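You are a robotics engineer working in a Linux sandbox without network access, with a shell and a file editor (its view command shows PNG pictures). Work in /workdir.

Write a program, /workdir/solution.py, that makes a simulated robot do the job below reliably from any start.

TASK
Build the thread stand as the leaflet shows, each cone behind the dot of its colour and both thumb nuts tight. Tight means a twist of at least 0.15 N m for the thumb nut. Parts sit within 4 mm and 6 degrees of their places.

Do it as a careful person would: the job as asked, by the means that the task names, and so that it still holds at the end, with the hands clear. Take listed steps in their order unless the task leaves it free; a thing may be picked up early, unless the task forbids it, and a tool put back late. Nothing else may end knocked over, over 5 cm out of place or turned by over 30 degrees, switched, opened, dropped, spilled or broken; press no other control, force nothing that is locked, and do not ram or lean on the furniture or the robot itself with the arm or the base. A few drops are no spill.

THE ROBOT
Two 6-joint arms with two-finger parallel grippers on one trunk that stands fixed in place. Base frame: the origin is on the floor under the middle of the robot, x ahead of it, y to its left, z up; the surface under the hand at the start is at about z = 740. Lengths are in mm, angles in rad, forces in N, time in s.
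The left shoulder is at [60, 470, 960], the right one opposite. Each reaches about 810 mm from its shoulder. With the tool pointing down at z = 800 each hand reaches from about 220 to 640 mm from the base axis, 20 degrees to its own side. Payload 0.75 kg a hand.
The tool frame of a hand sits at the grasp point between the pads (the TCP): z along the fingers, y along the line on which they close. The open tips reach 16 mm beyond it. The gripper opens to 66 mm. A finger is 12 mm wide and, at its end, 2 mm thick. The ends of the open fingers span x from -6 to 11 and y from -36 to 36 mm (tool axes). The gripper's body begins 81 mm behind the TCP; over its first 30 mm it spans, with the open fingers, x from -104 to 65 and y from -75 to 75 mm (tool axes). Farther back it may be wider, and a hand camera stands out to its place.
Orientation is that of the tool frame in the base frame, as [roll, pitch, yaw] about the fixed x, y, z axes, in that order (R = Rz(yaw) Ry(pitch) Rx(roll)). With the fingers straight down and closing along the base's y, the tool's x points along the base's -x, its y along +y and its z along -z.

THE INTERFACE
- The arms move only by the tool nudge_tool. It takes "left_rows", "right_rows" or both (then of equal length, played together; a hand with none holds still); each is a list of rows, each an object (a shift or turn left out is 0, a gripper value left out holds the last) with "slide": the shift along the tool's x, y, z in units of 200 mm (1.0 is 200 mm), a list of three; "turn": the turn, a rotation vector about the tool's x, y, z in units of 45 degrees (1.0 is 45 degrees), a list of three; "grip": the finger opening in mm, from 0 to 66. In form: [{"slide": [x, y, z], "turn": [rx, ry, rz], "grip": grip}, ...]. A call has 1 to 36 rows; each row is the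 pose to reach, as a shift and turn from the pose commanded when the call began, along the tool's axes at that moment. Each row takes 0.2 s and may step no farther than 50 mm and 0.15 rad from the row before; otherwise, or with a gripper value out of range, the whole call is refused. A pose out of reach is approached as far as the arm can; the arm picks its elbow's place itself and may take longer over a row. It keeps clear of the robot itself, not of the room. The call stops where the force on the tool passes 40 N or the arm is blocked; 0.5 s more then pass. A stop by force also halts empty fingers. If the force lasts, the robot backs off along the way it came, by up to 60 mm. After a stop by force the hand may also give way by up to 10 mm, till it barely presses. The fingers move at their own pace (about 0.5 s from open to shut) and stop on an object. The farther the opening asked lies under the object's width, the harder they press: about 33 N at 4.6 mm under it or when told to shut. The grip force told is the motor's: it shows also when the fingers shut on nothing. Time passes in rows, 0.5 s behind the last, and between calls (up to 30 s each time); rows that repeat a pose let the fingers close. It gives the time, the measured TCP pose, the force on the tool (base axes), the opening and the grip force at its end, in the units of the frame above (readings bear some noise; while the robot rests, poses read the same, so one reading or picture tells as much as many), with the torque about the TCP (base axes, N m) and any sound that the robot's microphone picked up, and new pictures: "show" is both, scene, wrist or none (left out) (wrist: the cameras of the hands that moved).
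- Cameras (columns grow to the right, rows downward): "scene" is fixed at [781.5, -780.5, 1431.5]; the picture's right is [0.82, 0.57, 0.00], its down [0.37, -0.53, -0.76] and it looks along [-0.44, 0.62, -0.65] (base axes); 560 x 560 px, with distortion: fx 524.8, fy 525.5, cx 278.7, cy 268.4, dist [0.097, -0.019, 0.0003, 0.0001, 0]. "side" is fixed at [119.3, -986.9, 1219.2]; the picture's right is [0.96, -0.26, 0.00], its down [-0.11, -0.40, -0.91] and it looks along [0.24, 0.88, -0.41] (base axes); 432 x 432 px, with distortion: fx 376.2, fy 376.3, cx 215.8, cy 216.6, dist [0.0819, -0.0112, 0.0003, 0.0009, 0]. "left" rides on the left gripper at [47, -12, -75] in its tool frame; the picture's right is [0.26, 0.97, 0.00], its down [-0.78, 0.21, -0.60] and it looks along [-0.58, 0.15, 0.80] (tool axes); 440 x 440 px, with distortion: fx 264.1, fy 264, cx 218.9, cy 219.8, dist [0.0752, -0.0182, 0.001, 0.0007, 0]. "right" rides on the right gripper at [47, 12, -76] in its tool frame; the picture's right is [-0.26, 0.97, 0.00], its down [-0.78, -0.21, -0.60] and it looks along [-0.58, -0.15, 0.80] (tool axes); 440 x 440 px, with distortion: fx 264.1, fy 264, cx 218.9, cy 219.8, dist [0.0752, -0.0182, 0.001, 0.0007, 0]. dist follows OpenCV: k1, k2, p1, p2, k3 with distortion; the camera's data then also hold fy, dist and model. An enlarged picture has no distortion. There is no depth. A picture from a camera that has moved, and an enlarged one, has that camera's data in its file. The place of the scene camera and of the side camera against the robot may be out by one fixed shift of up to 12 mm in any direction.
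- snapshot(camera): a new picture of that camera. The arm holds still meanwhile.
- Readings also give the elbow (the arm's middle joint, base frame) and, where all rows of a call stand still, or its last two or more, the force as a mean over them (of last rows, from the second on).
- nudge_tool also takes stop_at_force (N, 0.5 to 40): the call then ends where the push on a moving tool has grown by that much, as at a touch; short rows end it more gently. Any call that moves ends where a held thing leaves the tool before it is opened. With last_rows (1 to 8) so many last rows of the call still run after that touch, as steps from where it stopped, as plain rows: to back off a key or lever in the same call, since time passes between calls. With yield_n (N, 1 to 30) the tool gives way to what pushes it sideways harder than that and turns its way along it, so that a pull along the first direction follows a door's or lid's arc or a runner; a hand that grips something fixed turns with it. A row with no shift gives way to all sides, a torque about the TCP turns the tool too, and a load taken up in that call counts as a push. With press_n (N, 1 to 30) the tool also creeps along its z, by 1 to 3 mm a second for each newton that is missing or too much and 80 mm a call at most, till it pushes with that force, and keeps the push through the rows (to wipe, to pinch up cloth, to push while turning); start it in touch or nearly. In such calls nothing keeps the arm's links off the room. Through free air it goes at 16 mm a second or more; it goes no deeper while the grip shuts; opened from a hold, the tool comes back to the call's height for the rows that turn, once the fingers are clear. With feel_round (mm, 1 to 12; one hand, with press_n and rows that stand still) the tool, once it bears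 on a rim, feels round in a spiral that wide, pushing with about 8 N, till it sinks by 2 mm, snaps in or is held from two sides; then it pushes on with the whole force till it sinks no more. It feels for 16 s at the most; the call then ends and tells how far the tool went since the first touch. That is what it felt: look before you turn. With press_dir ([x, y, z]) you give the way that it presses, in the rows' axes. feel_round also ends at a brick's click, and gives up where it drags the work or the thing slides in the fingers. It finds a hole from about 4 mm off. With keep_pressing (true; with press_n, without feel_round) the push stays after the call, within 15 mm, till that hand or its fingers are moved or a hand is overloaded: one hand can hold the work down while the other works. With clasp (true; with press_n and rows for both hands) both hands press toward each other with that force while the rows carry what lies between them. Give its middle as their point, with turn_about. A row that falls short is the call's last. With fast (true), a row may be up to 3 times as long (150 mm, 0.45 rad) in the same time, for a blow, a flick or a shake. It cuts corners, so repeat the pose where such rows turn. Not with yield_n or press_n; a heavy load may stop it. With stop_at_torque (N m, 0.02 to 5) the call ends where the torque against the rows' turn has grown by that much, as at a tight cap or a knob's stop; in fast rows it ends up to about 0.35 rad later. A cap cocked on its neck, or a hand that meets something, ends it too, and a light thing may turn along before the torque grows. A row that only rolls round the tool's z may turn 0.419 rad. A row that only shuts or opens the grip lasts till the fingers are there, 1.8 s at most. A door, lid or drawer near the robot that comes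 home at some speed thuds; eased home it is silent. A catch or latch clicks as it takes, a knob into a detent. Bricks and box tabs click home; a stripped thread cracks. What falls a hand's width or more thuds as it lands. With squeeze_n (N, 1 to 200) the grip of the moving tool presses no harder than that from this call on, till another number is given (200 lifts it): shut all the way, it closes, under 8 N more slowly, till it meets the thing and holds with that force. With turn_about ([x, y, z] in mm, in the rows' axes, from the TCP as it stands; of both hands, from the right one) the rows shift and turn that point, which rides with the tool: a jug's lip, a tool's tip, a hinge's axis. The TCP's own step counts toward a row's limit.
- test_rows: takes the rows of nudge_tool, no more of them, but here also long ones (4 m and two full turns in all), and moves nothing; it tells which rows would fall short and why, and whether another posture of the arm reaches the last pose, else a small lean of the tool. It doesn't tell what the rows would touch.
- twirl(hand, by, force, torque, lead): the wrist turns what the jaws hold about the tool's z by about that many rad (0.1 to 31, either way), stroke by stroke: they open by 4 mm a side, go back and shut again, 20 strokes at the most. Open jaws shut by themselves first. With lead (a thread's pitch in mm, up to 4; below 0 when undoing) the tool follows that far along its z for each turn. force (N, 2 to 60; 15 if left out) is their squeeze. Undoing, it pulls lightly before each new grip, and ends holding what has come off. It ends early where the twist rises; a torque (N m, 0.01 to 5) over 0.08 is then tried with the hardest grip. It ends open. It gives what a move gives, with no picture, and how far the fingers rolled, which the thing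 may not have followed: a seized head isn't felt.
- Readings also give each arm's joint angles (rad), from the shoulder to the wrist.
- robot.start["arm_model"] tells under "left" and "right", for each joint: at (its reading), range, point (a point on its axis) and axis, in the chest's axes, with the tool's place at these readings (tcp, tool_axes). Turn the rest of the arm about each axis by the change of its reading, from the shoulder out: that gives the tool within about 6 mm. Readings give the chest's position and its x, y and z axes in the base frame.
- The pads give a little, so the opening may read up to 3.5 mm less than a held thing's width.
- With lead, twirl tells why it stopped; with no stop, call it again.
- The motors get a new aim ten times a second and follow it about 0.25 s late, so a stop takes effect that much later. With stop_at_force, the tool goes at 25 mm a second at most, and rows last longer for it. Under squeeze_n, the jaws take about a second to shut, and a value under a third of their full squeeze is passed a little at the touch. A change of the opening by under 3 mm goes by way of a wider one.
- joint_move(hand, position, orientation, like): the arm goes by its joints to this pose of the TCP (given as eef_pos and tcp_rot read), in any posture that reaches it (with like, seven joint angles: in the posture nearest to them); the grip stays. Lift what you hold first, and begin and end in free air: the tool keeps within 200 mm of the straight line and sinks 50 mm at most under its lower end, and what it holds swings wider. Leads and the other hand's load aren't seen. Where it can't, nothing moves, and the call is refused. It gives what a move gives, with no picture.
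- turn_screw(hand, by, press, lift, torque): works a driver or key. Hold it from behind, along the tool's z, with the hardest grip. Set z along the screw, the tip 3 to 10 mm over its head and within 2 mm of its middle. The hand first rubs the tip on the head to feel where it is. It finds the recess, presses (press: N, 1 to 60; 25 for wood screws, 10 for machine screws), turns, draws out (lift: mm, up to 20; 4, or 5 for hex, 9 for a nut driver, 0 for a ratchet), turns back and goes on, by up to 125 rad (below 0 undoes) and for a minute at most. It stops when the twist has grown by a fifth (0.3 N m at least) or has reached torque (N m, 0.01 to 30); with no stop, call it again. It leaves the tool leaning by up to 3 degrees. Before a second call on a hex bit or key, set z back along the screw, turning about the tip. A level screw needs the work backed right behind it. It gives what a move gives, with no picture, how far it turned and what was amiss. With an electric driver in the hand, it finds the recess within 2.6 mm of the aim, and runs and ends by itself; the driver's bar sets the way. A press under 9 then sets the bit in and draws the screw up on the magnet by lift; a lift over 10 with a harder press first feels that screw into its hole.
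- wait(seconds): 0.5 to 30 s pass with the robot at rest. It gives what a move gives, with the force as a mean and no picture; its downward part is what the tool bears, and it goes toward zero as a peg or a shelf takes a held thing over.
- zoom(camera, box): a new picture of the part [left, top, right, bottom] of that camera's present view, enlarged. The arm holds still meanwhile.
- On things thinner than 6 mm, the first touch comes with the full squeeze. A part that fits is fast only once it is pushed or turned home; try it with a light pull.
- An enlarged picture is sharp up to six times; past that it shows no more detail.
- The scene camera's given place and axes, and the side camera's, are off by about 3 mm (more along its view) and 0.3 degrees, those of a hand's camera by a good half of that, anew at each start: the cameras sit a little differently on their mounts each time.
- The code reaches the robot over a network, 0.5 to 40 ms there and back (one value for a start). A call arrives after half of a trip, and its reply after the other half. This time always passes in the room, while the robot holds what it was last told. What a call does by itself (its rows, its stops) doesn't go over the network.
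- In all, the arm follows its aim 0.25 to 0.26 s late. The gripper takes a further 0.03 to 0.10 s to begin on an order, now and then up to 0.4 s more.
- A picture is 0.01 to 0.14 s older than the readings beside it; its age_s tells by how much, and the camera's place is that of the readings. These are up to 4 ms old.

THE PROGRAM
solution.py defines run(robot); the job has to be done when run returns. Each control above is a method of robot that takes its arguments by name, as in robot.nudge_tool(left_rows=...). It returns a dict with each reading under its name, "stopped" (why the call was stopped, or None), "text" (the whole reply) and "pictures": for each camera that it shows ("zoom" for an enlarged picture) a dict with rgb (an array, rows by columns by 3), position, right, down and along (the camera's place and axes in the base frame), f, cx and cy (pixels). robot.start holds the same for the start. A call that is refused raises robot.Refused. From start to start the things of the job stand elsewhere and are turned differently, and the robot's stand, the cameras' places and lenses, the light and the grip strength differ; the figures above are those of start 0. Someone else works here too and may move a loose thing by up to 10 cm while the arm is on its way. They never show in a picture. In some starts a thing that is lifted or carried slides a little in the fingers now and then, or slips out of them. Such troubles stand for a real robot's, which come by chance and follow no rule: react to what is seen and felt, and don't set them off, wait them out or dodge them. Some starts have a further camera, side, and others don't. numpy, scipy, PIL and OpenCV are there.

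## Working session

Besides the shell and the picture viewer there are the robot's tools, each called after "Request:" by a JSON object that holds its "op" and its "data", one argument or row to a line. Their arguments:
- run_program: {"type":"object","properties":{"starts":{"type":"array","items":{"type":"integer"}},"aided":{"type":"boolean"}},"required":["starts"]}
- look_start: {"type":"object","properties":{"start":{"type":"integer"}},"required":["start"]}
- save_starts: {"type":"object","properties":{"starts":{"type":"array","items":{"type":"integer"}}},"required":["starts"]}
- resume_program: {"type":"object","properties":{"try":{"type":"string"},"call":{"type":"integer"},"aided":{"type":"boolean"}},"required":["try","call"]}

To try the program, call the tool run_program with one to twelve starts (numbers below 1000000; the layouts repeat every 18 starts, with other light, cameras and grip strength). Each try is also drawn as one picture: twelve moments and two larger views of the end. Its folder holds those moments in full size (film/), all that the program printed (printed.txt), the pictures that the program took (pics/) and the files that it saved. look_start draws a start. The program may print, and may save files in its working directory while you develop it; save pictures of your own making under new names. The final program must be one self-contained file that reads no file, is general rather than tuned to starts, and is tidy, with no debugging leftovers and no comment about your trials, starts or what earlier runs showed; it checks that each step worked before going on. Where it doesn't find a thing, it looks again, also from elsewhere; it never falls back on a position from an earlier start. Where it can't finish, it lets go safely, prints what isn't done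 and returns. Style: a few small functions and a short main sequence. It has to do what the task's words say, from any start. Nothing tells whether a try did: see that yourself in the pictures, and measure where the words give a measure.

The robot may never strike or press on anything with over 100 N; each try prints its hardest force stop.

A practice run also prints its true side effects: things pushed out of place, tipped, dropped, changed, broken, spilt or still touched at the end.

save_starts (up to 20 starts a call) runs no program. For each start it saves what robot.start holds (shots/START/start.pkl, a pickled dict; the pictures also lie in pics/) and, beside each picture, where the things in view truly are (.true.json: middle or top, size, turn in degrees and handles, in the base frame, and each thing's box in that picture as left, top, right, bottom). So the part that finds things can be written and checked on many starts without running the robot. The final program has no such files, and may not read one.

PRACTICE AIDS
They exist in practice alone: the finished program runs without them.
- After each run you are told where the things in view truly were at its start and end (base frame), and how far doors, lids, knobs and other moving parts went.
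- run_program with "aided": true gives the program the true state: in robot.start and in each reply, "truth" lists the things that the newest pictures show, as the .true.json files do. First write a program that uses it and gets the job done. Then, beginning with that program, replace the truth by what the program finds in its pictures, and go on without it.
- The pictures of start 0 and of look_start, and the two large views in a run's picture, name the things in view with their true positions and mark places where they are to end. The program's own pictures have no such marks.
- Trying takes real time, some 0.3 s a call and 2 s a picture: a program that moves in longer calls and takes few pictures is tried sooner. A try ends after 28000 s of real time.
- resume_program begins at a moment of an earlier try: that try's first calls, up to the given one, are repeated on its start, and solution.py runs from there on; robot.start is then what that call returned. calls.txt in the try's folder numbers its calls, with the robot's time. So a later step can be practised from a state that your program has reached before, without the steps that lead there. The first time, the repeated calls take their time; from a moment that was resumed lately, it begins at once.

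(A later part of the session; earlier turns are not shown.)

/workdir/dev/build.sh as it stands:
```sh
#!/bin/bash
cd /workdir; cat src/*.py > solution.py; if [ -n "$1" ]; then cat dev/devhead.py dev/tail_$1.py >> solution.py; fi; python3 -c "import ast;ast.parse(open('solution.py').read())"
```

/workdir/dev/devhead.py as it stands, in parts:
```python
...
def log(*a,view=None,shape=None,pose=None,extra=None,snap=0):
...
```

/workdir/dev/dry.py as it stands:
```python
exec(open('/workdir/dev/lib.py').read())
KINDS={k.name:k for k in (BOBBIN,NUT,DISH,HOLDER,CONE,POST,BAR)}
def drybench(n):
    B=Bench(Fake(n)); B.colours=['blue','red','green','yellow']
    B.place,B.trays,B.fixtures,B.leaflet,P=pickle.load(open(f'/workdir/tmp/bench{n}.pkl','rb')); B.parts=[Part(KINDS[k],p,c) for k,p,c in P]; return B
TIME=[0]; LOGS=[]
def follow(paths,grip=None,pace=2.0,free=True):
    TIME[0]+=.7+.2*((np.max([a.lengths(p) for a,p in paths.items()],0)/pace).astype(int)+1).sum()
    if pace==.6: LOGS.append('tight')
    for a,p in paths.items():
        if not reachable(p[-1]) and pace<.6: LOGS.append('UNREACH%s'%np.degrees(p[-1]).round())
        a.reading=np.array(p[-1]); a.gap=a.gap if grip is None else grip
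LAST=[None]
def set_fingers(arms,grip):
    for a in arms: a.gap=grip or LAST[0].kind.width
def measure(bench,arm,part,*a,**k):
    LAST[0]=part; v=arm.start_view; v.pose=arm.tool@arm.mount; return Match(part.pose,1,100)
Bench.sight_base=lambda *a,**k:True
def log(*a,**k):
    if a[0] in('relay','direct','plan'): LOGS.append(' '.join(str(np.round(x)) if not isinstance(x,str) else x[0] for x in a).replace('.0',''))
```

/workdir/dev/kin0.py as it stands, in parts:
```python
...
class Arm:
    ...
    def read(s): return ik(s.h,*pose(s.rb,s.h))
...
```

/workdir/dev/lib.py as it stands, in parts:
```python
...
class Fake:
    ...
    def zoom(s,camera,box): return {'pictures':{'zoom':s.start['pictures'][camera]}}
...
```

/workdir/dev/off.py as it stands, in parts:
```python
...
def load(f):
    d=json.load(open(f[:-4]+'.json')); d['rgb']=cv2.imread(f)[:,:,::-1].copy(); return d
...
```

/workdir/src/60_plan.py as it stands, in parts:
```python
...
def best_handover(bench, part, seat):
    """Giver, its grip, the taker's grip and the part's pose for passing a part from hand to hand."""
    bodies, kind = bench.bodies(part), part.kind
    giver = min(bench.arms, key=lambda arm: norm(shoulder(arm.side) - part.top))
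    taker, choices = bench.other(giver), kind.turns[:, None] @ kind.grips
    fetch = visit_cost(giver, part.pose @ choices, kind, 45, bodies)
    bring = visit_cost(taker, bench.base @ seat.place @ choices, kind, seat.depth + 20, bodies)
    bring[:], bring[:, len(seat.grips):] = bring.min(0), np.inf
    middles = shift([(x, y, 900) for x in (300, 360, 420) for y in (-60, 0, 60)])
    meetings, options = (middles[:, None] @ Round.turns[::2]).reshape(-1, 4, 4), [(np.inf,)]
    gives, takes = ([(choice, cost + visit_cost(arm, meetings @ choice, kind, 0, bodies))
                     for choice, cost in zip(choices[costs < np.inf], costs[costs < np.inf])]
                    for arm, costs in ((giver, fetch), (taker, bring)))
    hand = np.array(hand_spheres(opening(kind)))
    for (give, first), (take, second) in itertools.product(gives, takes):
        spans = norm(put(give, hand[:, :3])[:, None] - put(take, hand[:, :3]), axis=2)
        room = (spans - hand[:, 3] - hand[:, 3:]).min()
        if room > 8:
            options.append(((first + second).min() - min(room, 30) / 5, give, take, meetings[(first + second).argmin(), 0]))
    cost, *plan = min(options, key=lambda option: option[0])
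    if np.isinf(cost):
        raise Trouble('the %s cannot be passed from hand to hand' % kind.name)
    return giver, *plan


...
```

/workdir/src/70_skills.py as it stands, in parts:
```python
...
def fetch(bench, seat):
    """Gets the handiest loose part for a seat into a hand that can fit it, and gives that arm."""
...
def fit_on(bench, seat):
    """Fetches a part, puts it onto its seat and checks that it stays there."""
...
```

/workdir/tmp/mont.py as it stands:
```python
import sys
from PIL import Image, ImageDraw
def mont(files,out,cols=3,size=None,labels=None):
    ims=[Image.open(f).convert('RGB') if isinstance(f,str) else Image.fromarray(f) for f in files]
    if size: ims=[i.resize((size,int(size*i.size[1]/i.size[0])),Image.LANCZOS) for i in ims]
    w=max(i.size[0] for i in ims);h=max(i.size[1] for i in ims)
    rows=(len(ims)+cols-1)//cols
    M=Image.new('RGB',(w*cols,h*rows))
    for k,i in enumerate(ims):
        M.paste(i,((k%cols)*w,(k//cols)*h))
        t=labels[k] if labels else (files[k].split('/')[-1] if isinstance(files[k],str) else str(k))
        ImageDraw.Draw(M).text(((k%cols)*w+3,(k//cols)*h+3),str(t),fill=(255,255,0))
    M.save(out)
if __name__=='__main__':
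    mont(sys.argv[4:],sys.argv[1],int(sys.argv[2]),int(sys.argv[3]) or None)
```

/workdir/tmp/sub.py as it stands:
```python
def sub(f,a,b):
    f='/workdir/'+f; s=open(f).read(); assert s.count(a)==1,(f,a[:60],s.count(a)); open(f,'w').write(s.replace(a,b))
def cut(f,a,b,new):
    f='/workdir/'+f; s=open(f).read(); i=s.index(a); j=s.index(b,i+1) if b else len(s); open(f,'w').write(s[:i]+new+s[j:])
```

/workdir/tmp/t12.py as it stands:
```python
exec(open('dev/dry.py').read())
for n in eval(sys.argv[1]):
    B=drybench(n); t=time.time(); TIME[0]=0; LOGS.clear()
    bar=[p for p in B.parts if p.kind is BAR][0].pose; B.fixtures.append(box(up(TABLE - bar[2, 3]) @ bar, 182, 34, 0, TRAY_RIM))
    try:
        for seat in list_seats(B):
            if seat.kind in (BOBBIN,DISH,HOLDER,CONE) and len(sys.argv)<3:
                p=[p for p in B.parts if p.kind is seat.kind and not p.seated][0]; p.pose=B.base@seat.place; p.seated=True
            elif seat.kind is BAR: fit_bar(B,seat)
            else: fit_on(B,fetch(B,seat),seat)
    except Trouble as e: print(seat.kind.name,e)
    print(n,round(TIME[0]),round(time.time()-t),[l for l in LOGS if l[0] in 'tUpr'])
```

```bash
cd /workdir && python3 - <<'E'
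exec(open('tmp/sub.py').read())
sub('src/60_plan.py',"meetings[(first + second).argmin(), 0]","meetings[(first + second).argmin()]")
sub('tmp/t12.py',"else: fit_on(B,fetch(B,seat),seat)","else: fit_on(B,seat)")
E
ls tmp/bench*.pkl; time python3 tmp/t12.py 0,1
```

```text
tmp/bench0.pkl
tmp/bench1.pkl
tmp/bench13.pkl
tmp/bench16.pkl
tmp/bench3.pkl
tmp/bench5.pkl
tmp/bench7.pkl
tmp/bench9.pkl
0 142 3 ['p r 98 -75 190 7 [300.  60. 900.]', 'tight', 'p r 22 39', 'p l 18 28', 'r [286.   0. 740.] 5 r 10', 'tight', 'tight']
1 144 2 ['p r 98 -75 190 14 [300.  60. 900.]', 'tight', 'UNREACH[ 47.  46.  29.   0. 105. -30.]', 'p r 2 7', 'p l 0 7', 'r [334.   0. 740.] 3 r 0', 'tight', 'tight']
real	0m5.581s
user	0m4.872s
sys	0m0.592s
```

```bash
cd /workdir && dev/build.sh b
```

```text
(no output)
```

Request:
{"op": "run_program", "data": {
  "starts": [16,7,0]
}}

```text
start 16: the program ran to its end; ended at 469 s after 310 calls; force stops 0; side effects: none; picture: runs/020_start16/film.png
truly, at the start (base frame, mm): thread stand base middle [411.0, 8.0, 790.0], turned -93.0 degrees; cone dish middle [398.0, -529.0, 749.0], turned 167.0 degrees; cone holder middle [318.0, 337.0, 766.0], turned 63.0 degrees; yellow overlock cone middle [478.0, 368.0, 802.0], turned 87.0 degrees; cone dish middle [252.0, -263.0, 755.0], turned -90.0 degrees; cone holder middle [263.0, 528.0, 760.0], turned 103.0 degrees; green overlock cone middle [489.0, 271.0, 802.0], turned -89.0 degrees; cone dish middle [349.0, -373.0, 755.0], turned -90.0 degrees; cone holder middle [390.0, 492.0, 760.0], turned 145.0 degrees; red overlock cone middle [400.0, 380.0, 802.0], turned -89.0 degrees; cone dish middle [349.0, -263.0, 755.0], turned -90.0 degrees; cone holder middle [586.0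, 392.0, 760.0], turned -172.0 degrees; blue overlock cone middle [401.0, 270.0, 802.0], turned -89.0 degrees; thread guide bar middle [235.0, 10.0, 764.0], turned -84.0 degrees; square post middle [478.0, -268.0, 856.0], turned -90.0 degrees; square post middle [478.0, -368.0, 856.0], turned -90.0 degrees
truly, at the end (base frame, mm): thread stand base middle [411.0, 8.0, 790.0], turned -93.0 degrees; cone dish middle [398.0, -529.0, 749.0], turned 167.0 degrees; cone holder middle [318.0, 337.0, 766.0], turned 63.0 degrees; yellow overlock cone middle [478.0, 368.0, 802.0], turned 87.0 degrees; cone dish middle [251.0, -264.0, 755.0], turned -90.0 degrees; cone holder middle [263.0, 528.0, 760.0], turned 103.0 degrees; green overlock cone middle [489.0, 271.0, 802.0], turned -89.0 degrees; cone dish middle [348.0, -374.0, 755.0], turned -90.0 degrees; cone holder middle [390.0, 492.0, 760.0], turned 145.0 degrees; red overlock cone middle [400.0, 380.0, 802.0], turned -89.0 degrees; cone dish middle [348.0, -264.0, 755.0], turned -90.0 degrees; cone holder middle [586.0, 392.0, 760.0], turned -172.0 degrees; blue overlock cone middle [401.0, 270.0, 802.0], turned -89.0 degrees; thread guide bar middle [422.0, 9.0, 960.0], turned -93.0 degrees; square post middle [430.0, 168.0, 866.0], turned 86.0 degrees; square post middle [413.0, -152.0, 866.0], turned -4.0 degrees

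start 7: the program ran to its end; ended at 222 s after 244 calls; force stops 0; side effects: stand nut is still touched; picture: runs/020_start7/film.png
truly, at the start (base frame, mm): thread stand base middle [449.0, 119.0, 790.0], turned -91.0 degrees; cone dish middle [302.0, -273.0, 755.0], turned -90.0 degrees; cone holder middle [288.0, 388.0, 766.0], turned -92.0 degrees; yellow overlock cone middle [531.0, 491.0, 802.0], turned -92.0 degrees; cone dish middle [711.0, -213.0, 749.0], turned -8.0 degrees; cone holder middle [291.0, 498.0, 766.0], turned -92.0 degrees; green overlock cone middle [528.0, 381.0, 802.0], turned -92.0 degrees; cone dish middle [346.0, -425.0, 749.0], turned -94.0 degrees; cone holder middle [360.0, 386.0, 766.0], turned -92.0 degrees; red overlock cone middle [443.0, 494.0, 802.0], turned -92.0 degrees; cone dish middle [399.0, -163.0, 755.0], turned -90.0 degrees; cone holder middle [464.0, 578.0, 760.0], turned 43.0 degrees; blue overlock cone middle [440.0, 384.0, 802.0], turned -92.0 degrees; thread guide bar middle [284.0, 98.0, 764.0], turned -89.0 degrees; square post middle [528.0, -168.0, 856.0], turned -90.0 degrees; square post middle [528.0, -268.0, 856.0], turned -90.0 degrees
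truly, at the end (base frame, mm): thread stand base middle [429.0, 97.0, 790.0], turned -96.0 degrees; cone dish middle [301.0, -274.0, 755.0], turned -90.0 degrees; cone holder middle [288.0, 388.0, 766.0], turned -92.0 degrees; yellow overlock cone middle [531.0, 491.0, 802.0], turned -92.0 degrees; cone dish middle [711.0, -213.0, 749.0], turned -8.0 degrees; cone holder middle [291.0, 498.0, 766.0], turned -92.0 degrees; green overlock cone middle [528.0, 381.0, 802.0], turned -92.0 degrees; cone dish middle [346.0, -425.0, 749.0], turned -94.0 degrees; cone holder middle [360.0, 386.0, 766.0], turned -92.0 degrees; red overlock cone middle [443.0, 494.0, 802.0], turned -92.0 degrees; cone dish middle [398.0, -164.0, 755.0], turned -90.0 degrees; cone holder middle [464.0, 578.0, 760.0], turned 43.0 degrees; blue overlock cone middle [440.0, 384.0, 802.0], turned -92.0 degrees; thread guide bar middle [441.0, 97.0, 960.0], turned -96.0 degrees; square post middle [456.0, 255.0, 866.0], turned 84.0 degrees; square post middle [423.0, -63.0, 866.0], turned -6.0 degrees

start 0: the program ran to its end; ended at 433 s after 321 calls; force stops 0; side effects: none; picture: runs/020_start0/film.png
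truly, at the start (base frame, mm): thread stand base middle [381.0, 11.0, 790.0], turned -102.0 degrees; cone dish middle [489.0, -505.0, 749.0], turned 79.0 degrees; cone holder middle [248.0, 303.0, 766.0], turned -91.0 degrees; yellow overlock cone middle [490.0, 394.0, 802.0], turned -112.0 degrees; cone dish middle [252.0, -263.0, 755.0], turned -90.0 degrees; cone holder middle [250.0, 413.0, 766.0], turned -91.0 degrees; green overlock cone middle [487.0, 298.0, 802.0], turned -91.0 degrees; cone dish middle [353.0, -284.0, 755.0], turned 41.0 degrees; cone holder middle [316.0, 272.0, 766.0], turned 66.0 degrees; red overlock cone middle [402.0, 410.0, 802.0], turned -91.0 degrees; cone dish middle [595.0, -387.0, 749.0], turned -104.0 degrees; cone holder middle [321.0, 377.0, 766.0], turned 168.0 degrees; blue overlock cone middle [399.0, 300.0, 802.0], turned -91.0 degrees; thread guide bar middle [215.0, 14.0, 764.0], turned -92.0 degrees; square post middle [478.0, -268.0, 856.0], turned -90.0 degrees; square post middle [478.0, -368.0, 856.0], turned -90.0 degrees
truly, at the end (base frame, mm): thread stand base middle [381.0, 11.0, 790.0], turned -102.0 degrees; cone dish middle [489.0, -505.0, 749.0], turned 79.0 degrees; cone holder middle [248.0, 303.0, 766.0], turned -91.0 degrees; yellow overlock cone middle [490.0, 394.0, 802.0], turned -112.0 degrees; cone dish middle [252.0, -263.0, 755.0], turned -90.0 degrees; cone holder middle [250.0, 413.0, 766.0], turned -91.0 degrees; green overlock cone middle [487.0, 298.0, 802.0], turned -91.0 degrees; cone dish middle [353.0, -284.0, 755.0], turned 41.0 degrees; cone holder middle [316.0, 272.0, 766.0], turned 66.0 degrees; red overlock cone middle [402.0, 410.0, 802.0], turned -91.0 degrees; cone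 dish middle [595.0, -387.0, 749.0], turned -104.0 degrees; cone holder middle [321.0, 377.0, 766.0], turned 168.0 degrees; blue overlock cone middle [399.0, 300.0, 802.0], turned -91.0 degrees; thread guide bar middle [391.0, 9.0, 960.0], turned -102.0 degrees; square post middle [425.0, 165.0, 866.0], turned 77.0 degrees; square post middle [359.0, -148.0, 866.0], turned -13.0 degrees
```

```bash
cd /workdir; grep -v steer runs/020_start16/out.txt | sed -n '/seat post/,$p' | cut -c1-330
```

```text
102 64s === seat post [-160. 11. 16.]
102 64s plan right 100.00 -60.00 189.93 7.00 [300. 60. 900.]
104 78s measure post right 0.92 45 [ 2.2 0.5 -0.2] 0.10
109 84s gap 11.00
110 84s measure post right 0.86 36 [-3.4 0.5 0. ] 1.13
110 84s hold [-84.3 -0.8 54.7] [50.1 0.2] 11.00
112 85s measure post right 0.90 45 [-2.1 -0.4 0. ] 1.83
112 85s hold [-85.3 -0.3 52.9] [50.5 0. ] 11.00
115 94s measure post right 0.83 40 [ 0.1 0.4 -0. ] 0.53
115 94s hold [-85.2 -0. 53.2] [50.2 -0.1] 11.00
117 96s measure post left 0.74 142 [-0.5 1.1 -0.7] 1.30
122 101s gap 11.00
123 101s measure post left 0.81 128 [-0.2 -0.4 -3.8] 1.95
123 101s hold [ 21.1 -0.6 192.9] [-7.4 0.4] 11.00
128 108s base left 0.87 75 [ 0.6 -0.1 0.4 -0.2 0.1 -0.1]
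130 109s measure socket left 0.60 81 [0.9 0.2 0. ] 0.44
131 109s measure post left 0.66 109 [-0.2 -0.2 0.1] 0.44
131 109s hold [ 21.3 -0.7 192.8] [-7.4 0.4] 11.00
136 115s engage [0 0] [ 1. -0.9 -12. ] 0.90 -1.00 2.60
137 116s down [ 5.2 -3.4 -0.9] 3.40 -4.10 12.00
138 116s measure post left 0.85 111 [-0.8 4.5 1.3] 1.11
138 116s hold [ 22.1 3.7 191.4] [-7.5 -1. ] 11.00
138 116s home 0.34
142 120s measure post left 0.78 109 [ 0.6 0.1 -0.3] 0.30
142 120s === seat post [160. 11. 16.]
142 120s direct 0.25 right 0.00
145 123s measure post right 0.80 115 [ 0.7 -0. -1.5] 0.11
148 127s gap 11.00
149 127s measure post right 0.71 75 [-0.3 0.3 -1.8] 0.38
149 127s hold [ 0.7 0.3 191.8] [-0.5 -0.1] 11.00
151 128s measure post right 0.76 113 [ 1.4 0.4 -0.1] 0.36
151 128s hold [ -0.7 0.7 191.9] [-0. -0.3] 11.00
153 131s base right 0.73 106 [-0.5 -0.2 0.4 -0.2 -0.1 -0.1]
155 132s measure socket right 0.66 95 [ 0.5 -0.4 -0.3] 0.47
156 132s measure post right 0.75 114 [0.3 0.3 0.5] 0.60
156 132s hold [ -1. 0.4 191.4] [ 0.1 -0.2] 11.00
165 142s engage [0 0] [ 0.6 0.8 -11.4] 1.70 1.20 3.20
166 143s down [ 1. 1.1 -2.3] 4.60 4.00 9.90
167 143s measure post right 0.71 74 [-0.2 2.5 1.3] 1.17
167 143s hold [ -3.5 0.9 190.2] [ 1.1 -0.4] 11.00
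167 143s home -1.12
171 146s measure post right 0.79 114 [-0. 2.5 -1.9] 0.48
171 146s === seat guide bar [ 0. 11. 216.]
171 146s plan right 2 2.80
172 148s plan left 18 25.35
175 153s measure guide bar right 0.82 219 [-1. -2.2 -4.8] 0.30
176 153s measure guide bar left 0.85 247 [-0.1 4.2 0.8] 0.48
185 162s gap 21.30 22.40
186 162s measure guide bar right 0.81 205 [-0.3 0. -0.9] 0.66
186 162s hold [-134.5 -0.6 50. ] [-14.3 0.5] 21.30
187 162s measure guide bar left 0.81 196 [ 0.1 -0.1 -1.3] 0.36
187 162s hold [-133.6 -0.6 52.1] [-14.3 -11.8] 22.40
189 164s measure guide bar right 0.81 195 [-0.1 0.1 -0.1] 1.11
189 164s hold [-134.7 -0.5 50.1] [-14.3 1. ] 21.30
190 164s measure guide bar left 0.78 188 [-0.3 -0.1 -0.6] 0.67
190 164s hold [-133.5 -0.7 52.8] [-14.5 -11. ] 22.40
193 171s measure guide bar right 0.76 194 [ 0.7 0.1 -2.3] 0.90
193 171s hold [-134.2 -1.3 52.3] [-15. 0.4] 21.30
194 171s measure guide bar left 0.75 181 [-0.6 -0.3 0.5] 0.62
194 171s hold [-133.9 -1.4 52.4] [-14.2 -10.6] 22.00
195 171s measure post right 0.75 89 [ 1.2 1.6 -0. ] 0.91
196 171s measure post left 0.67 78 [-1.8 -1.9 -0. ] 0.57
201 177s engage [0 0] [ -1.3 -1.2 -13.1] 2.30 -0.90 3.30
204 180s engage [0 0] [ 1.4 1.8 -11.6] 1.30 2.40 3.30
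205 181s down [3.8 1.5 3.8] [2.5 2.1 1.9] -9.30 -10.00 0.50
206 181s measure guide bar right 0.75 166 [-1.7 -0.5 -3.1] 0.89
206 181s hold [-132.8 0.4 55. ] [-16.5 0.8] 21.30
207 181s measure guide bar left 0.73 150 [ 0. -0.6 -0.9] 0.74
207 181s hold [-134.3 -1.2 53.4] [-14.6 -9.3] 22.00
207 181s home 1.72 1.03
210 185s measure guide bar right 0.73 187 [-0.9 -1.5 0.9] 0.11
211 185s measure guide bar left 0.77 180 [-0.3 0.1 0.7] 0.23
211 185s === seat thumb nut [-160. 11. 230.]
211 185s relay [310. 0. 740.] 3.26 right 0.00
214 192s measure thumb nut right 0.79 140 [-2.3 -0.8 -0.5] 0.66
219 198s gap 23.60
220 198s measure thumb nut right 0.63 85 [-0.5 0.5 0.3] 1.33
220 198s hold [-0.4 0.1 20. ] [-1. 0.7] 23.60
222 199s measure thumb nut right 0.79 106 [-0.3 -0.2 0.4] 1.89
222 199s hold [-0. 0.1 19.6] [-1.7 0.8] 23.60
224 203s measure thumb nut right 0.77 104 [ 0. 0.1 -0.1] 0.61
224 203s hold [-0.1 0.1 19.6] [-1.8 0.7] 23.60
228 208s direct 3.28 left 0.00
231 218s measure thumb nut left 0.80 144 [ 3.5 4.3 -0.1] 0.80
235 222s gap 23.60
236 222s measure thumb nut left 0.74 104 [-1.4 -1. 0.5] 0.97
236 222s hold [ 0.1 0.1 19.2] [0.8 0.5] 23.60
238 224s measure thumb nut left 0.72 102 [ 0.1 -0.2 -0.2] 1.20
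238 224s hold [-0.1 0. 19.4] [1.2 0.9] 23.60
240 228s base left 0.99 146 [ 0.3 0.1 -0.1 -0.2 0.4 0.1]
242 230s measure stud left 0.32 28 [-0. 0.5 0.3] 0.18
243 230s measure thumb nut left 0.72 101 [-0.3 0.1 0. ] 2.58
243 230s hold [ 0.3 -0. 19.4] [-0.9 1.6] 23.60
248 236s engage [0 0] [ 0.9 -1.4 -6.4] 6.00 -6.70 13.90
249 237s down [ 1.2 -1.8 -0.4] -1.90 2.00 9.40
250 237s measure thumb nut left 0.72 102 [ 0. 0. -0.1] 0.62
250 237s hold [ 0.3 0. 19.5] [-1.3 1.1] 23.60
250 237s home -0.54
254 240s measure thumb nut left 0.62 111 [ 0.2 1.6 -0.3] 0.04
256 241s measure thumb nut left 0.67 120 [-0.1 -0.5 -0.4] 0.70
260 318s twirl [ 2. -2.1 43.5] 66.10 the force on the tool changed by as much as was asked; the commanded pose is now the measured one {'t': 318.5, 'fingers rolled': 5.829, 'strokes': 6}
263 320s measure thumb nut left 0.67 120 [ 0.2 -0.9 5.5] 1.10
263 320s === seat thumb nut [160. 11. 230.]
263 320s direct 0.03 right 0.00
266 326s measure thumb nut right 0.76 136 [-3.9 -0.8 -0.6] 0.85
274 334s gap 23.60
275 334s measure thumb nut right 0.66 89 [1.2 0.4 0.5] 0.73
275 334s hold [ 0.3 0.2 20.8] [ 1.2 -0.2] 23.60
277 335s measure thumb nut right 0.80 107 [-0.3 -0.1 0.1] 0.74
277 335s hold [ 0.6 0.2 20.7] [-0.8 -0.1] 23.60
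279 338s base right 0.95 127 [-0.3 -0.2 -0.7 -0.3 -0.4 -0. ]
281 339s measure stud right 0.24 22 [-0.1 0.2 0. ] 0.15
282 339s measure thumb nut right 0.78 104 [ 0.2 0. -0.3] 2.13
282 339s hold [ 0.5 0.1 21. ] [-0.9 0.2] 23.60
287 345s engage [0 0] [ 5.5 1.1 -1.5] 5.60 5.40 18.90
295 353s engage [0.6 1. ] [ 2.3 2.2 -7.7] 7.20 6.20 14.50
296 354s down [ 1. 1. -1.6] 7.60 6.70 11.80
297 354s measure thumb nut right 0.73 98 [-0.2 -0.1 0.9] 0.42
297 354s hold [ 0.7 0.1 20.2] [-1.4 0.3] 23.20
297 354s home -0.69
301 358s measure thumb nut right 0.54 98 [-0.9 0.5 -0.2] 0.31
303 359s measure thumb nut right 0.61 109 [ 0.5 -0.4 0.1] 0.70
306 424s twirl [ 2.8 -0.7 -4.3] 66.10 None {'t': 423.8, 'fingers rolled': 4.922, 'strokes': 4}
307 468s twirl [ 2. -3.2 37.4] 66.10 the force on the tool changed by as much as was asked; the commanded pose is now the measured one {'t': 468.0, 'fingers rolled': 0.698, 'strokes': 1}
310 469s measure thumb nut right 0.51 92 [0.6 0.6 4.1] 0.56
310 469s DONE
```

```bash
cd /workdir && for s in 7 0; do grep -v steer runs/020_start$s/out.txt | sed -n '/seat thumb/,$p' | grep -v -e ' hold ' -e ' base '| cut -c1-330; echo; done
```

```text
217 199s === seat thumb nut [-160. 11. 230.]
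217 199s relay [382. 0. 756.] 6.58 right -10.00
220 205s measure thumb nut right 0.76 131 [-1. 0.1 3. ] 0.81
225 210s gap 23.40
226 210s measure thumb nut right 0.77 106 [-0.5 0.1 -2.3] 0.69
228 212s measure thumb nut right 0.61 85 [-0. -0. -0.1] 0.69
228 212s TROUBLE there is no free way for the right arm @persist>fit_on>fetch>bring_closer>set_down>carry>travel
232 215s TROUBLE the thumb nut cannot be put there as it is held @persist>fit_on>carry
236 219s TROUBLE the thumb nut cannot be put there as it is held @persist>fit_on>carry
240 222s FAIL Trouble('the thumb nut cannot be put there as it is held') 1233 @run>persist>fit_on>carry

232 212s === seat thumb nut [-160. 11. 230.]
232 212s relay [286. 0. 740.] 5.10 right 10.00
235 217s measure thumb nut right 0.75 137 [-1. -0.3 1.1] 1.04
239 222s gap 23.80
240 222s measure thumb nut right 0.74 100 [0.3 0.3 0. ] 1.39
242 224s measure thumb nut right 0.76 104 [ 0. -0.1 0.1] 0.93
244 231s measure thumb nut right 0.79 108 [ 0.2 0.1 -0.2] 1.42
248 237s direct 3.31 left 0.00
251 247s measure thumb nut left 0.86 153 [ 1.4 3. -0.7] 0.94
256 252s gap 23.40
257 252s measure thumb nut left 0.74 104 [ 0.3 -0.4 0.6] 0.38
259 254s measure thumb nut left 0.71 101 [ 0.1 -0.2 -0.2] 0.52
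263 259s measure stud left 0.31 27 [0.1 0.1 0. ] 0.13
264 259s measure thumb nut left 0.75 107 [-0.2 0.2 -0. ] 2.69
269 265s engage [0 0] [ 1.4 -2. -6. ] 5.10 -4.40 14.60
270 266s down [ 1.4 -1.3 0.2] 1.10 -0.20 10.40
271 266s measure thumb nut left 0.66 94 [-0. -0. 0.] 0.51
271 266s home 0.26
275 270s measure thumb nut left 0.61 110 [-0.1 0.3 0.3] 0.59
277 271s measure thumb nut left 0.75 134 [-0.3 -0.6 -0.4] 1.21
283 340s twirl [ 0.3 0.1 -3.9] 37.80 None {'t': 339.8, 'fingers rolled': 5.952, 'strokes': 9}
284 367s twirl [ 1.2 0. -5.6] 23.80 the arm has no room for the strokes {'t': 367.1, 'fingers rolled': 0.942, 'strokes': 3}
287 369s measure thumb nut left 0.70 125 [ 0.4 -0.2 5.8] 1.05
287 369s === seat thumb nut [160. 11. 230.]
287 369s direct 0.05 right 0.00
290 375s measure thumb nut right 0.79 141 [-1.6 -0.5 0.5] 0.52
294 379s gap 23.40
295 379s measure thumb nut right 0.68 91 [0.2 0.8 0.5] 0.39
297 381s measure thumb nut right 0.79 107 [-0.3 -0.1 0.2] 1.49
301 384s measure stud right 0.44 38 [-0.2 0.1 0. ] 0.52
302 384s measure thumb nut right 0.77 105 [ 0.2 0.1 -0.2] 1.58
307 391s engage [0 0] [ 2.1 2.3 -5.9] 5.00 5.00 16.50
308 392s down [ 1.9 2. -0. ] 5.10 5.50 15.50
309 392s measure thumb nut right 0.78 107 [-0.1 -0.2 0.1] 0.46
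309 392s home 0.05
313 396s measure thumb nut right 0.65 117 [-0.7 0.9 0.4] 0.18
315 398s measure thumb nut right 0.65 115 [ 0.6 -0.6 0.3] 0.44
318 431s twirl [ 1.2 -3.4 -0.5] 24.20 the arm has no room for the strokes {'t': 430.8, 'fingers rolled': 3.019, 'strokes': 5}
321 433s measure thumb nut right 0.67 122 [-0. -0.2 5.9] 1.46
321 433s DONE
```

```bash
cd /workdir && python3 - <<'E'
import pickle
for r in ('020_start16','020_start0'):
    L=pickle.load(open(f'runs/{r}/log.pkl','rb'))
    for i,(n,kw,rep,t) in enumerate(L):
        if n=='twirl':
            h=kw['hand']
            print(r,i,round(t),L[i-1][2][h+'_joint angles'],rep[h+'_joint angles'],rep[h+'_wrist_force'],rep[h+'_torque'])
            if i==260: print(rep['text'])
E
python3 tmp/mont.py tmp/a.jpg 4 400 runs/020_start16/m0{242,254,256,263,281,301,303,310}.jpg
```

```text
020_start16 260 81 [0.672, 0.436, 0.0, 1.189, 0.026, 1.532, 0.141] [0.677, 0.457, 0.0, 1.011, 0.016, 1.695, -2.831] [-5.2, 4.2, -5.3] [-0.21, -0.21, 0.0]
t: 318.5
left_eef_pos: [432.2, 166.6, 1034.4]
left_tcp_rot: [3.133, 0.025, -0.368]
left_wrist_force: [-5.2, 4.2, -5.3]
left_torque: [-0.21, -0.21, 0.0]
left_finger_gap: 66.1
left_grip_force: 0.0
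left_joint angles: [0.677, 0.457, 0.0, 1.011, 0.016, 1.695, -2.831]
left_elbow: [204.9, 353.9, 1203.1]
right_eef_pos: [270.7, -454.2, 1059.5]
right_tcp_rot: [3.128, 0.007, -3.109]
right_wrist_force: [-0.4, -0.3, 0.6]
right_torque: [0.03, -0.05, 0.03]
right_finger_gap: 35.3
right_grip_force: 0.0
right_joint angles: [0.061, -0.494, 0.0, 2.042, 0.014, 1.587, 0.028]
right_elbow: [-29.9, -475.8, 1252.1]
chest position: [-0.1, 0.0, 959.9]
chest axes: [[1.0, 0.0, 0.0], [0.0, 1.0, 0.0], [0.0, 0.0, 1.0]]
stopped: the force on the tool changed by as much as was asked; the commanded pose is now the measured one
fingers rolled: 5.829
strokes: 6
020_start16 306 70 [0.738, 0.391, 0.0, 1.258, 0.005, 1.456, -0.305] [0.731, 0.403, 0.0, 1.251, 0.009, 1.457, 3.06] [-3.8, -3.3, -0.1] [0.18, -0.05, 0.03]
020_start16 307 49 [0.731, 0.403, 0.0, 1.251, 0.009, 1.457, 3.06] [0.726, 0.407, 0.0, 1.108, 0.012, 1.62, 2.653] [-6.9, -6.0, -6.7] [0.12, -0.24, -0.01]
020_start0 283 83 [0.719, 0.417, 0.0, 1.222, -0.031, 1.484, 0.213] [0.721, 0.424, 0.0, 1.225, -0.038, 1.48, -2.546] [-2.8, 2.4, -2.2] [-0.13, -0.29, -0.03]
020_start0 284 38 [0.721, 0.424, 0.0, 1.225, -0.038, 1.48, -2.546] [0.719, 0.424, 0.0, 1.23, -0.035, 1.47, -2.539] [0.3, 1.2, 0.1] [0.03, 0.06, 0.02]
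020_start0 318 45 [0.81, 0.297, 0.0, 1.408, 0.01, 1.457, -0.302] [0.796, 0.3, 0.0, 1.403, 0.024, 1.471, 3.058] [1.1, 2.5, 0.9] [-0.06, -0.16, 0.05]
```

View /workdir/tmp/a.jpg

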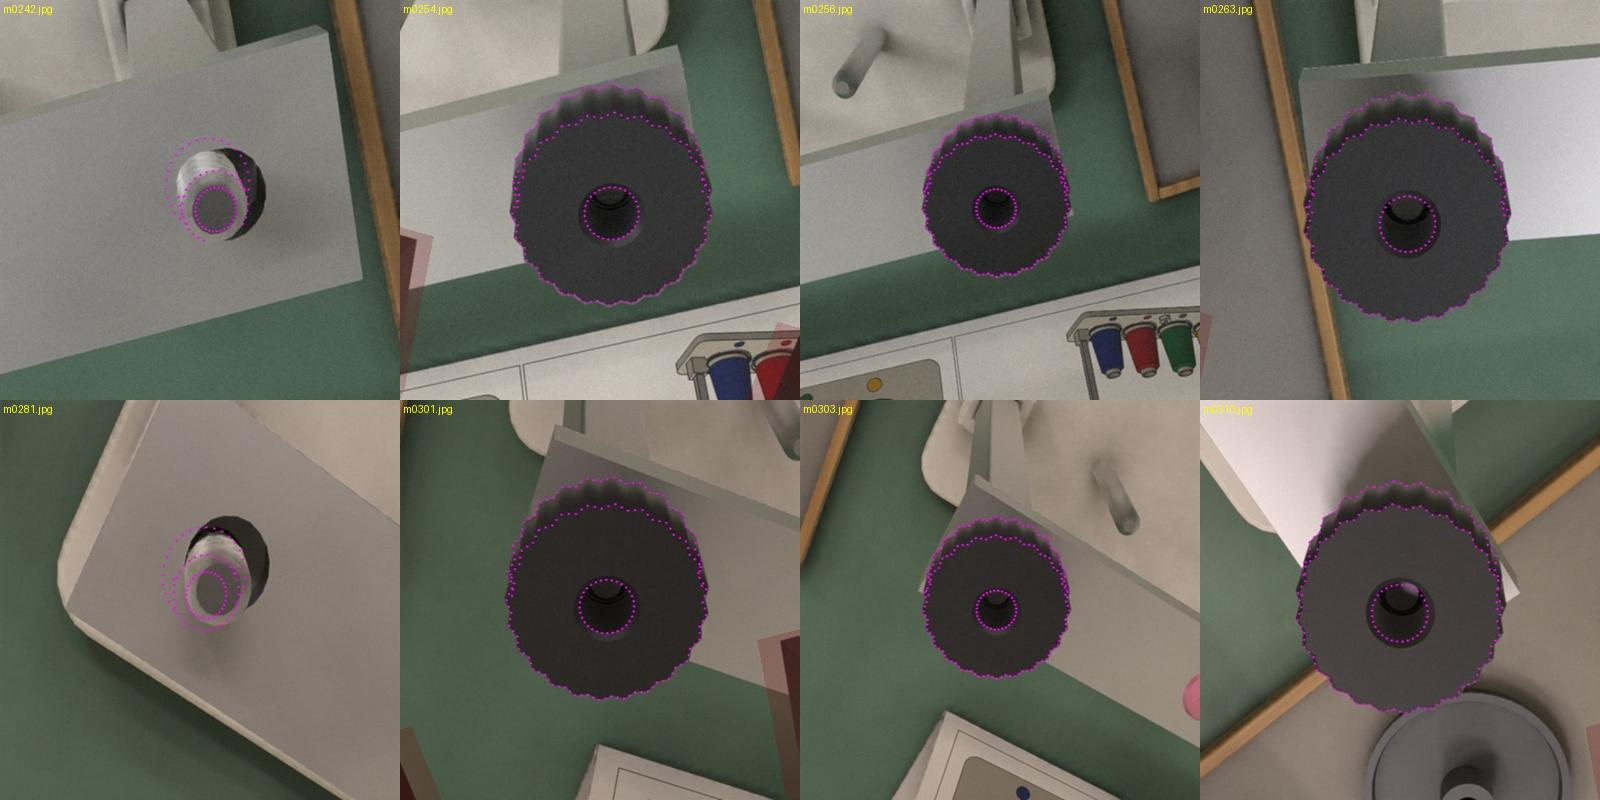

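```bash
cd /workdir && sed -n '255,262p' runs/020_start16/calls.txt | cut -c1-150; ls runs/020_start16/pics | tail -3; cp solution.py tmp/sol020.py; cat > solution.py <<'E'
import numpy as np, cv2
def run(robot):
    h='left'
    def go(a,dz=0,grip=None,step=.4,**kw):
        n=int(abs(a)/step)+1
        rows=[dict(turn=[0,0,a*(i+1)/n/(np.pi/4)],slide=[0,0,dz*(i+1)/n/200],**({} if grip is None else {'grip':grip})) for i in range(n)]
        r=robot.nudge_tool(**{h+'_rows':rows},**kw)
        return r
    def show(tag,r):
        print(tag,r['t'],r[h+'_eef_pos'],r[h+'_joint angles'][6],r[h+'_finger_gap'],r[h+'_wrist_force'][2],r[h+'_torque'][2],r['stopped'],[(k,v) for k,v in r.items() if not k.startswith(('left','right','chest','t','pict','stopped'))],file=f,flush=True)
    f=open('out.txt','w')
    r=robot.start
    for k in range(10):
        r=go(-2.8-r[h+'_joint angles'][6],step=.44,fast=True); show('back',r)
        z=robot.zoom(camera=h,box=[120,120,320,320])['pictures']['zoom']['rgb']; cv2.imwrite('z%02d.jpg'%k,z[:,:,::-1])
        r=go(0,grip=0); show('shut',r)
        r=go(5.6,dz=0.9,stop_at_torque=0.3); show('turn',r)
        stop=r['stopped']
        if stop: r=robot.wait(seconds=0.5); show('wait',r)
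        r=go(0,grip=36)
        if stop and k>4: break
    z=robot.zoom(camera=h,box=[120,120,320,320])['pictures']['zoom']['rgb']; cv2.imwrite('z99.jpg',z[:,:,::-1])
E
```

```text
255 241.4 s nudge_tool
256 241.4 s zoom
257 242.7 s nudge_tool
258 244.0 s nudge_tool
259 244.9 s nudge_tool
260 318.5 s twirl
261 319.7 s nudge_tool
262 320.5 s joint_move
336_zoom.png
345_zoom.json
345_zoom.png
```

Request:
{"op": "resume_program", "data": {
  "try": "020_start16",
  "call": 259
}}

```text
start 16: the program ran to its end; ended at 284 s after 51 calls; force stops 0; side effects: stand nut is still touched; picture: runs/021_start16/film.png
truly, at the start (base frame, mm): thread stand base middle [411.0, 8.0, 790.0], turned -93.0 degrees; cone dish middle [398.0, -529.0, 749.0], turned 167.0 degrees; cone holder middle [318.0, 337.0, 766.0], turned 63.0 degrees; yellow overlock cone middle [478.0, 368.0, 802.0], turned 87.0 degrees; cone dish middle [252.0, -263.0, 755.0], turned -90.0 degrees; cone holder middle [263.0, 528.0, 760.0], turned 103.0 degrees; green overlock cone middle [489.0, 271.0, 802.0], turned -89.0 degrees; cone dish middle [349.0, -373.0, 755.0], turned -90.0 degrees; cone holder middle [390.0, 492.0, 760.0], turned 145.0 degrees; red overlock cone middle [400.0, 380.0, 802.0], turned -89.0 degrees; cone dish middle [349.0, -263.0, 755.0], turned -90.0 degrees; cone holder middle [586.0, 392.0, 760.0], turned -172.0 degrees; blue overlock cone middle [401.0, 270.0, 802.0], turned -89.0 degrees; thread guide bar middle [235.0, 10.0, 764.0], turned -84.0 degrees; square post middle [478.0, -268.0, 856.0], turned -90.0 degrees; square post middle [478.0, -368.0, 856.0], turned -90.0 degrees
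truly, at the end (base frame, mm): thread stand base middle [411.0, 8.0, 790.0], turned -93.0 degrees; cone dish middle [398.0, -529.0, 749.0], turned 167.0 degrees; cone holder middle [318.0, 337.0, 766.0], turned 63.0 degrees; yellow overlock cone middle [478.0, 368.0, 802.0], turned 87.0 degrees; cone dish middle [251.0, -264.0, 755.0], turned -90.0 degrees; cone holder middle [263.0, 528.0, 760.0], turned 103.0 degrees; green overlock cone middle [489.0, 271.0, 802.0], turned -89.0 degrees; cone dish middle [348.0, -374.0, 755.0], turned -90.0 degrees; cone holder middle [390.0, 492.0, 760.0], turned 145.0 degrees; red overlock cone middle [400.0, 380.0, 802.0], turned -89.0 degrees; cone dish middle [348.0, -264.0, 755.0], turned -90.0 degrees; cone holder middle [586.0, 392.0, 760.0], turned -172.0 degrees; blue overlock cone middle [401.0, 270.0, 802.0], turned -89.0 degrees; thread guide bar middle [419.0, 6.0, 960.0], turned -93.0 degrees; square post middle [429.0, 166.0, 866.0], turned 87.0 degrees; square post middle [413.0, -152.0, 866.0], turned -3.0 degrees
```

```bash
cd /workdir; cut -c1-200 runs/021_start16/out.txt | head -24; python3 tmp/mont.py tmp/a.jpg 4 300 runs/021_start16/z0{0,1,5}.jpg runs/021_start16/z99.jpg
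```

```text
back 246.8 [429.6, 167.9, 991.4] 3.056 35.7 -0.6 0.0 None []
shut 247.8 [429.7, 168.0, 991.4] 3.06 23.9 1.0 0.0 None []
turn 251.1 [431.0, 168.9, 990.9] -2.532 23.6 0.6 0.01 None []
back 253.1 [430.8, 168.5, 990.5] -2.29 35.7 1.2 -0.01 None []
shut 254.0 [431.1, 168.8, 990.4] -2.285 23.6 5.3 -0.01 None []
turn 255.2 [431.1, 168.5, 990.3] -3.053 23.6 -0.2 0.06 None []
back 257.2 [430.4, 168.6, 990.3] -3.056 36.5 -4.1 0.0 None []
shut 258.1 [430.3, 168.6, 990.4] -3.06 23.6 0.1 0.01 None []
turn 258.8 [430.2, 168.3, 990.4] -3.06 23.6 -0.3 0.01 None []
back 260.5 [429.5, 167.1, 991.2] -3.061 35.7 -4.7 0.04 None []
shut 261.4 [429.3, 166.9, 991.2] -3.06 23.6 0.0 -0.03 None []
turn 262.1 [429.2, 166.7, 991.2] -3.06 23.6 -0.2 0.06 None []
back 263.7 [428.3, 165.7, 991.2] -3.061 35.7 0.3 0.03 None []
shut 264.7 [428.3, 165.7, 991.2] -3.06 23.6 1.0 0.01 None []
turn 265.4 [428.4, 165.5, 991.2] -3.06 23.6 0.2 0.05 None []
back 267.0 [427.2, 164.0, 991.2] -3.06 35.7 0.6 0.03 None []
shut 267.9 [427.2, 163.9, 991.2] -3.058 23.9 0.4 -0.02 None []
turn 268.7 [427.1, 163.8, 991.2] -3.058 23.9 0.7 0.08 None []
back 270.7 [426.7, 163.4, 991.2] -3.058 35.7 -3.1 0.05 None []
shut 271.6 [426.8, 163.5, 991.2] -3.061 23.9 -0.6 0.02 None []
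turn 272.4 [426.7, 163.3, 991.2] -3.061 23.9 0.2 -0.01 None []
back 274.4 [426.6, 163.2, 991.3] -3.061 35.7 -3.6 0.02 None []
shut 275.3 [426.4, 163.0, 991.3] -3.06 23.9 -0.8 -0.03 None []
turn 276.1 [426.4, 162.9, 991.3] -3.06 23.9 -0.8 0.07 None []
```

View /workdir/tmp/a.jpg

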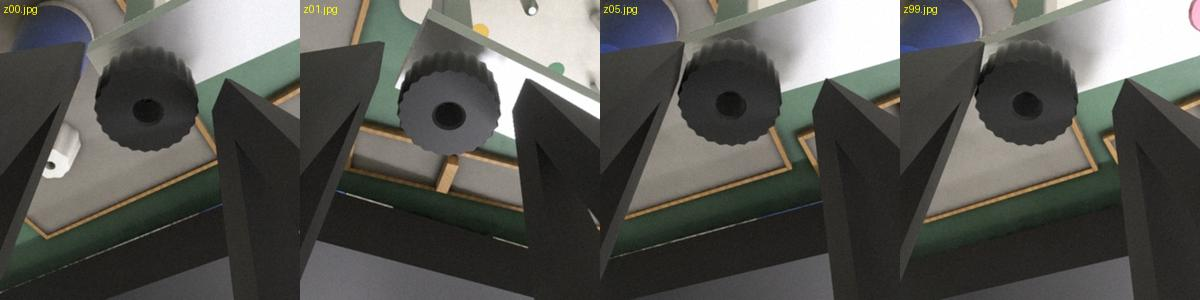

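```bash
cd /workdir && sed -i "s/go(-2.8-r\[h/go(-2.8+r[h/" solution.py && sed -i "s/box=\[120,120,320,320\]/box=[160,130,280,250]/" solution.py
```

```text
(no output)
```

Request:
{"op": "resume_program", "data": {
  "try": "020_start16",
  "call": 259
}}

```text
start 16: the program ran to its end; ended at 305 s after 37 calls; force stops 0; side effects: none; picture: runs/022_start16/film.png
truly, at the start (base frame, mm): thread stand base middle [411.0, 8.0, 790.0], turned -93.0 degrees; cone dish middle [398.0, -529.0, 749.0], turned 167.0 degrees; cone holder middle [318.0, 337.0, 766.0], turned 63.0 degrees; yellow overlock cone middle [478.0, 368.0, 802.0], turned 87.0 degrees; cone dish middle [252.0, -263.0, 755.0], turned -90.0 degrees; cone holder middle [263.0, 528.0, 760.0], turned 103.0 degrees; green overlock cone middle [489.0, 271.0, 802.0], turned -89.0 degrees; cone dish middle [349.0, -373.0, 755.0], turned -90.0 degrees; cone holder middle [390.0, 492.0, 760.0], turned 145.0 degrees; red overlock cone middle [400.0, 380.0, 802.0], turned -89.0 degrees; cone dish middle [349.0, -263.0, 755.0], turned -90.0 degrees; cone holder middle [586.0, 392.0, 760.0], turned -172.0 degrees; blue overlock cone middle [401.0, 270.0, 802.0], turned -89.0 degrees; thread guide bar middle [235.0, 10.0, 764.0], turned -84.0 degrees; square post middle [478.0, -268.0, 856.0], turned -90.0 degrees; square post middle [478.0, -368.0, 856.0], turned -90.0 degrees
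truly, at the end (base frame, mm): thread stand base middle [411.0, 8.0, 790.0], turned -93.0 degrees; cone dish middle [398.0, -529.0, 749.0], turned 167.0 degrees; cone holder middle [318.0, 337.0, 766.0], turned 63.0 degrees; yellow overlock cone middle [478.0, 368.0, 802.0], turned 87.0 degrees; cone dish middle [251.0, -264.0, 755.0], turned -90.0 degrees; cone holder middle [263.0, 528.0, 760.0], turned 103.0 degrees; green overlock cone middle [489.0, 271.0, 802.0], turned -89.0 degrees; cone dish middle [348.0, -374.0, 755.0], turned -90.0 degrees; cone holder middle [390.0, 492.0, 760.0], turned 145.0 degrees; red overlock cone middle [400.0, 380.0, 802.0], turned -89.0 degrees; cone dish middle [348.0, -264.0, 755.0], turned -90.0 degrees; cone holder middle [586.0, 392.0, 760.0], turned -172.0 degrees; blue overlock cone middle [401.0, 270.0, 802.0], turned -89.0 degrees; thread guide bar middle [423.0, 8.0, 960.0], turned -93.0 degrees; square post middle [430.0, 167.0, 866.0], turned 85.0 degrees; square post middle [413.0, -152.0, 866.0], turned -3.0 degrees
```

```bash
cd /workdir; cut -c1-200 runs/022_start16/out.txt | grep -v shut; python3 tmp/mont.py tmp/a.jpg 6 250 runs/022_start16/z*.jpg
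```

```text
back 246.8 [429.5, 167.7, 991.4] 2.794 35.7 -2.2 0.0 None []
turn 251.2 [431.1, 168.3, 990.4] -2.786 23.2 -0.1 0.05 None []
back 256.1 [430.1, 167.6, 989.5] 2.784 36.5 -1.6 -0.01 None []
turn 260.4 [430.9, 168.6, 989.1] -2.801 23.9 0.3 0.02 None []
back 264.8 [430.4, 168.4, 986.8] 2.782 35.7 -0.2 0.01 None []
turn 269.1 [430.8, 168.9, 986.6] -2.796 23.2 2.7 0.01 None []
back 273.1 [430.2, 168.0, 986.3] 2.789 36.5 1.0 0.04 None []
turn 277.3 [430.6, 168.8, 986.0] -2.793 23.6 -0.1 0.04 None []
back 281.4 [429.7, 167.7, 984.7] 2.791 35.7 2.0 0.01 None []
turn 285.7 [430.5, 168.5, 984.3] -2.791 23.9 1.8 0.05 None []
back 289.7 [430.2, 168.5, 984.4] 2.791 35.7 1.7 0.0 None []
turn 294.0 [430.7, 168.5, 984.1] -2.791 23.2 -0.2 0.02 None []
back 298.0 [429.1, 168.5, 983.1] 2.791 36.1 0.5 0.0 None []
turn 302.7 [430.1, 167.5, 982.6] -2.569 23.6 0.2 -0.1 stopped in row 14 (left hand): the torque grew by the amount asked; the commanded pose is now the measured one []
wait 303.7 [430.1, 167.6, 982.6] -2.567 23.6 -0.3 -0.07 None []
```

View /workdir/tmp/a.jpg

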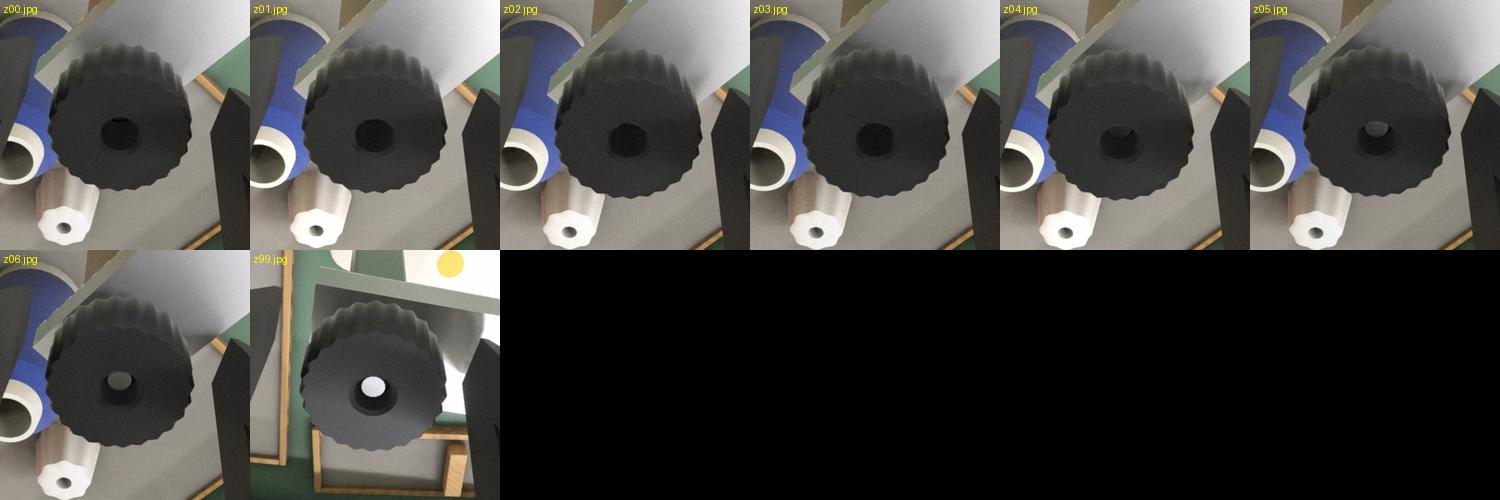

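```bash
cd /workdir && tail -9 runs/022_start16/calls.txt; python3 - <<'E'
s=open('solution.py').read()
s=s[:s.index("    for k in range(10):")]+'''
    r=go(4.4,dz=0.5); show('pre',r)
    for k in range(14):
        r=go(0.06); show('step',r)
    r=go(0,grip=36); r=go(-3,step=.44,fast=True); r=go(0,grip=0); show('shut',r)
    for k in range(14):
        r=go(0.02); show('step',r)
    for k in range(5):
        r=go(0.3); show('big',r)
'''
open('solution.py','w').write(s)
E
```

```text
288 294.0 s nudge_tool
289 294.9 s nudge_tool
290 298.0 s nudge_tool
291 298.0 s zoom
292 298.9 s nudge_tool
293 302.7 s nudge_tool
294 303.7 s wait
295 304.6 s nudge_tool
296 304.6 s zoom
```

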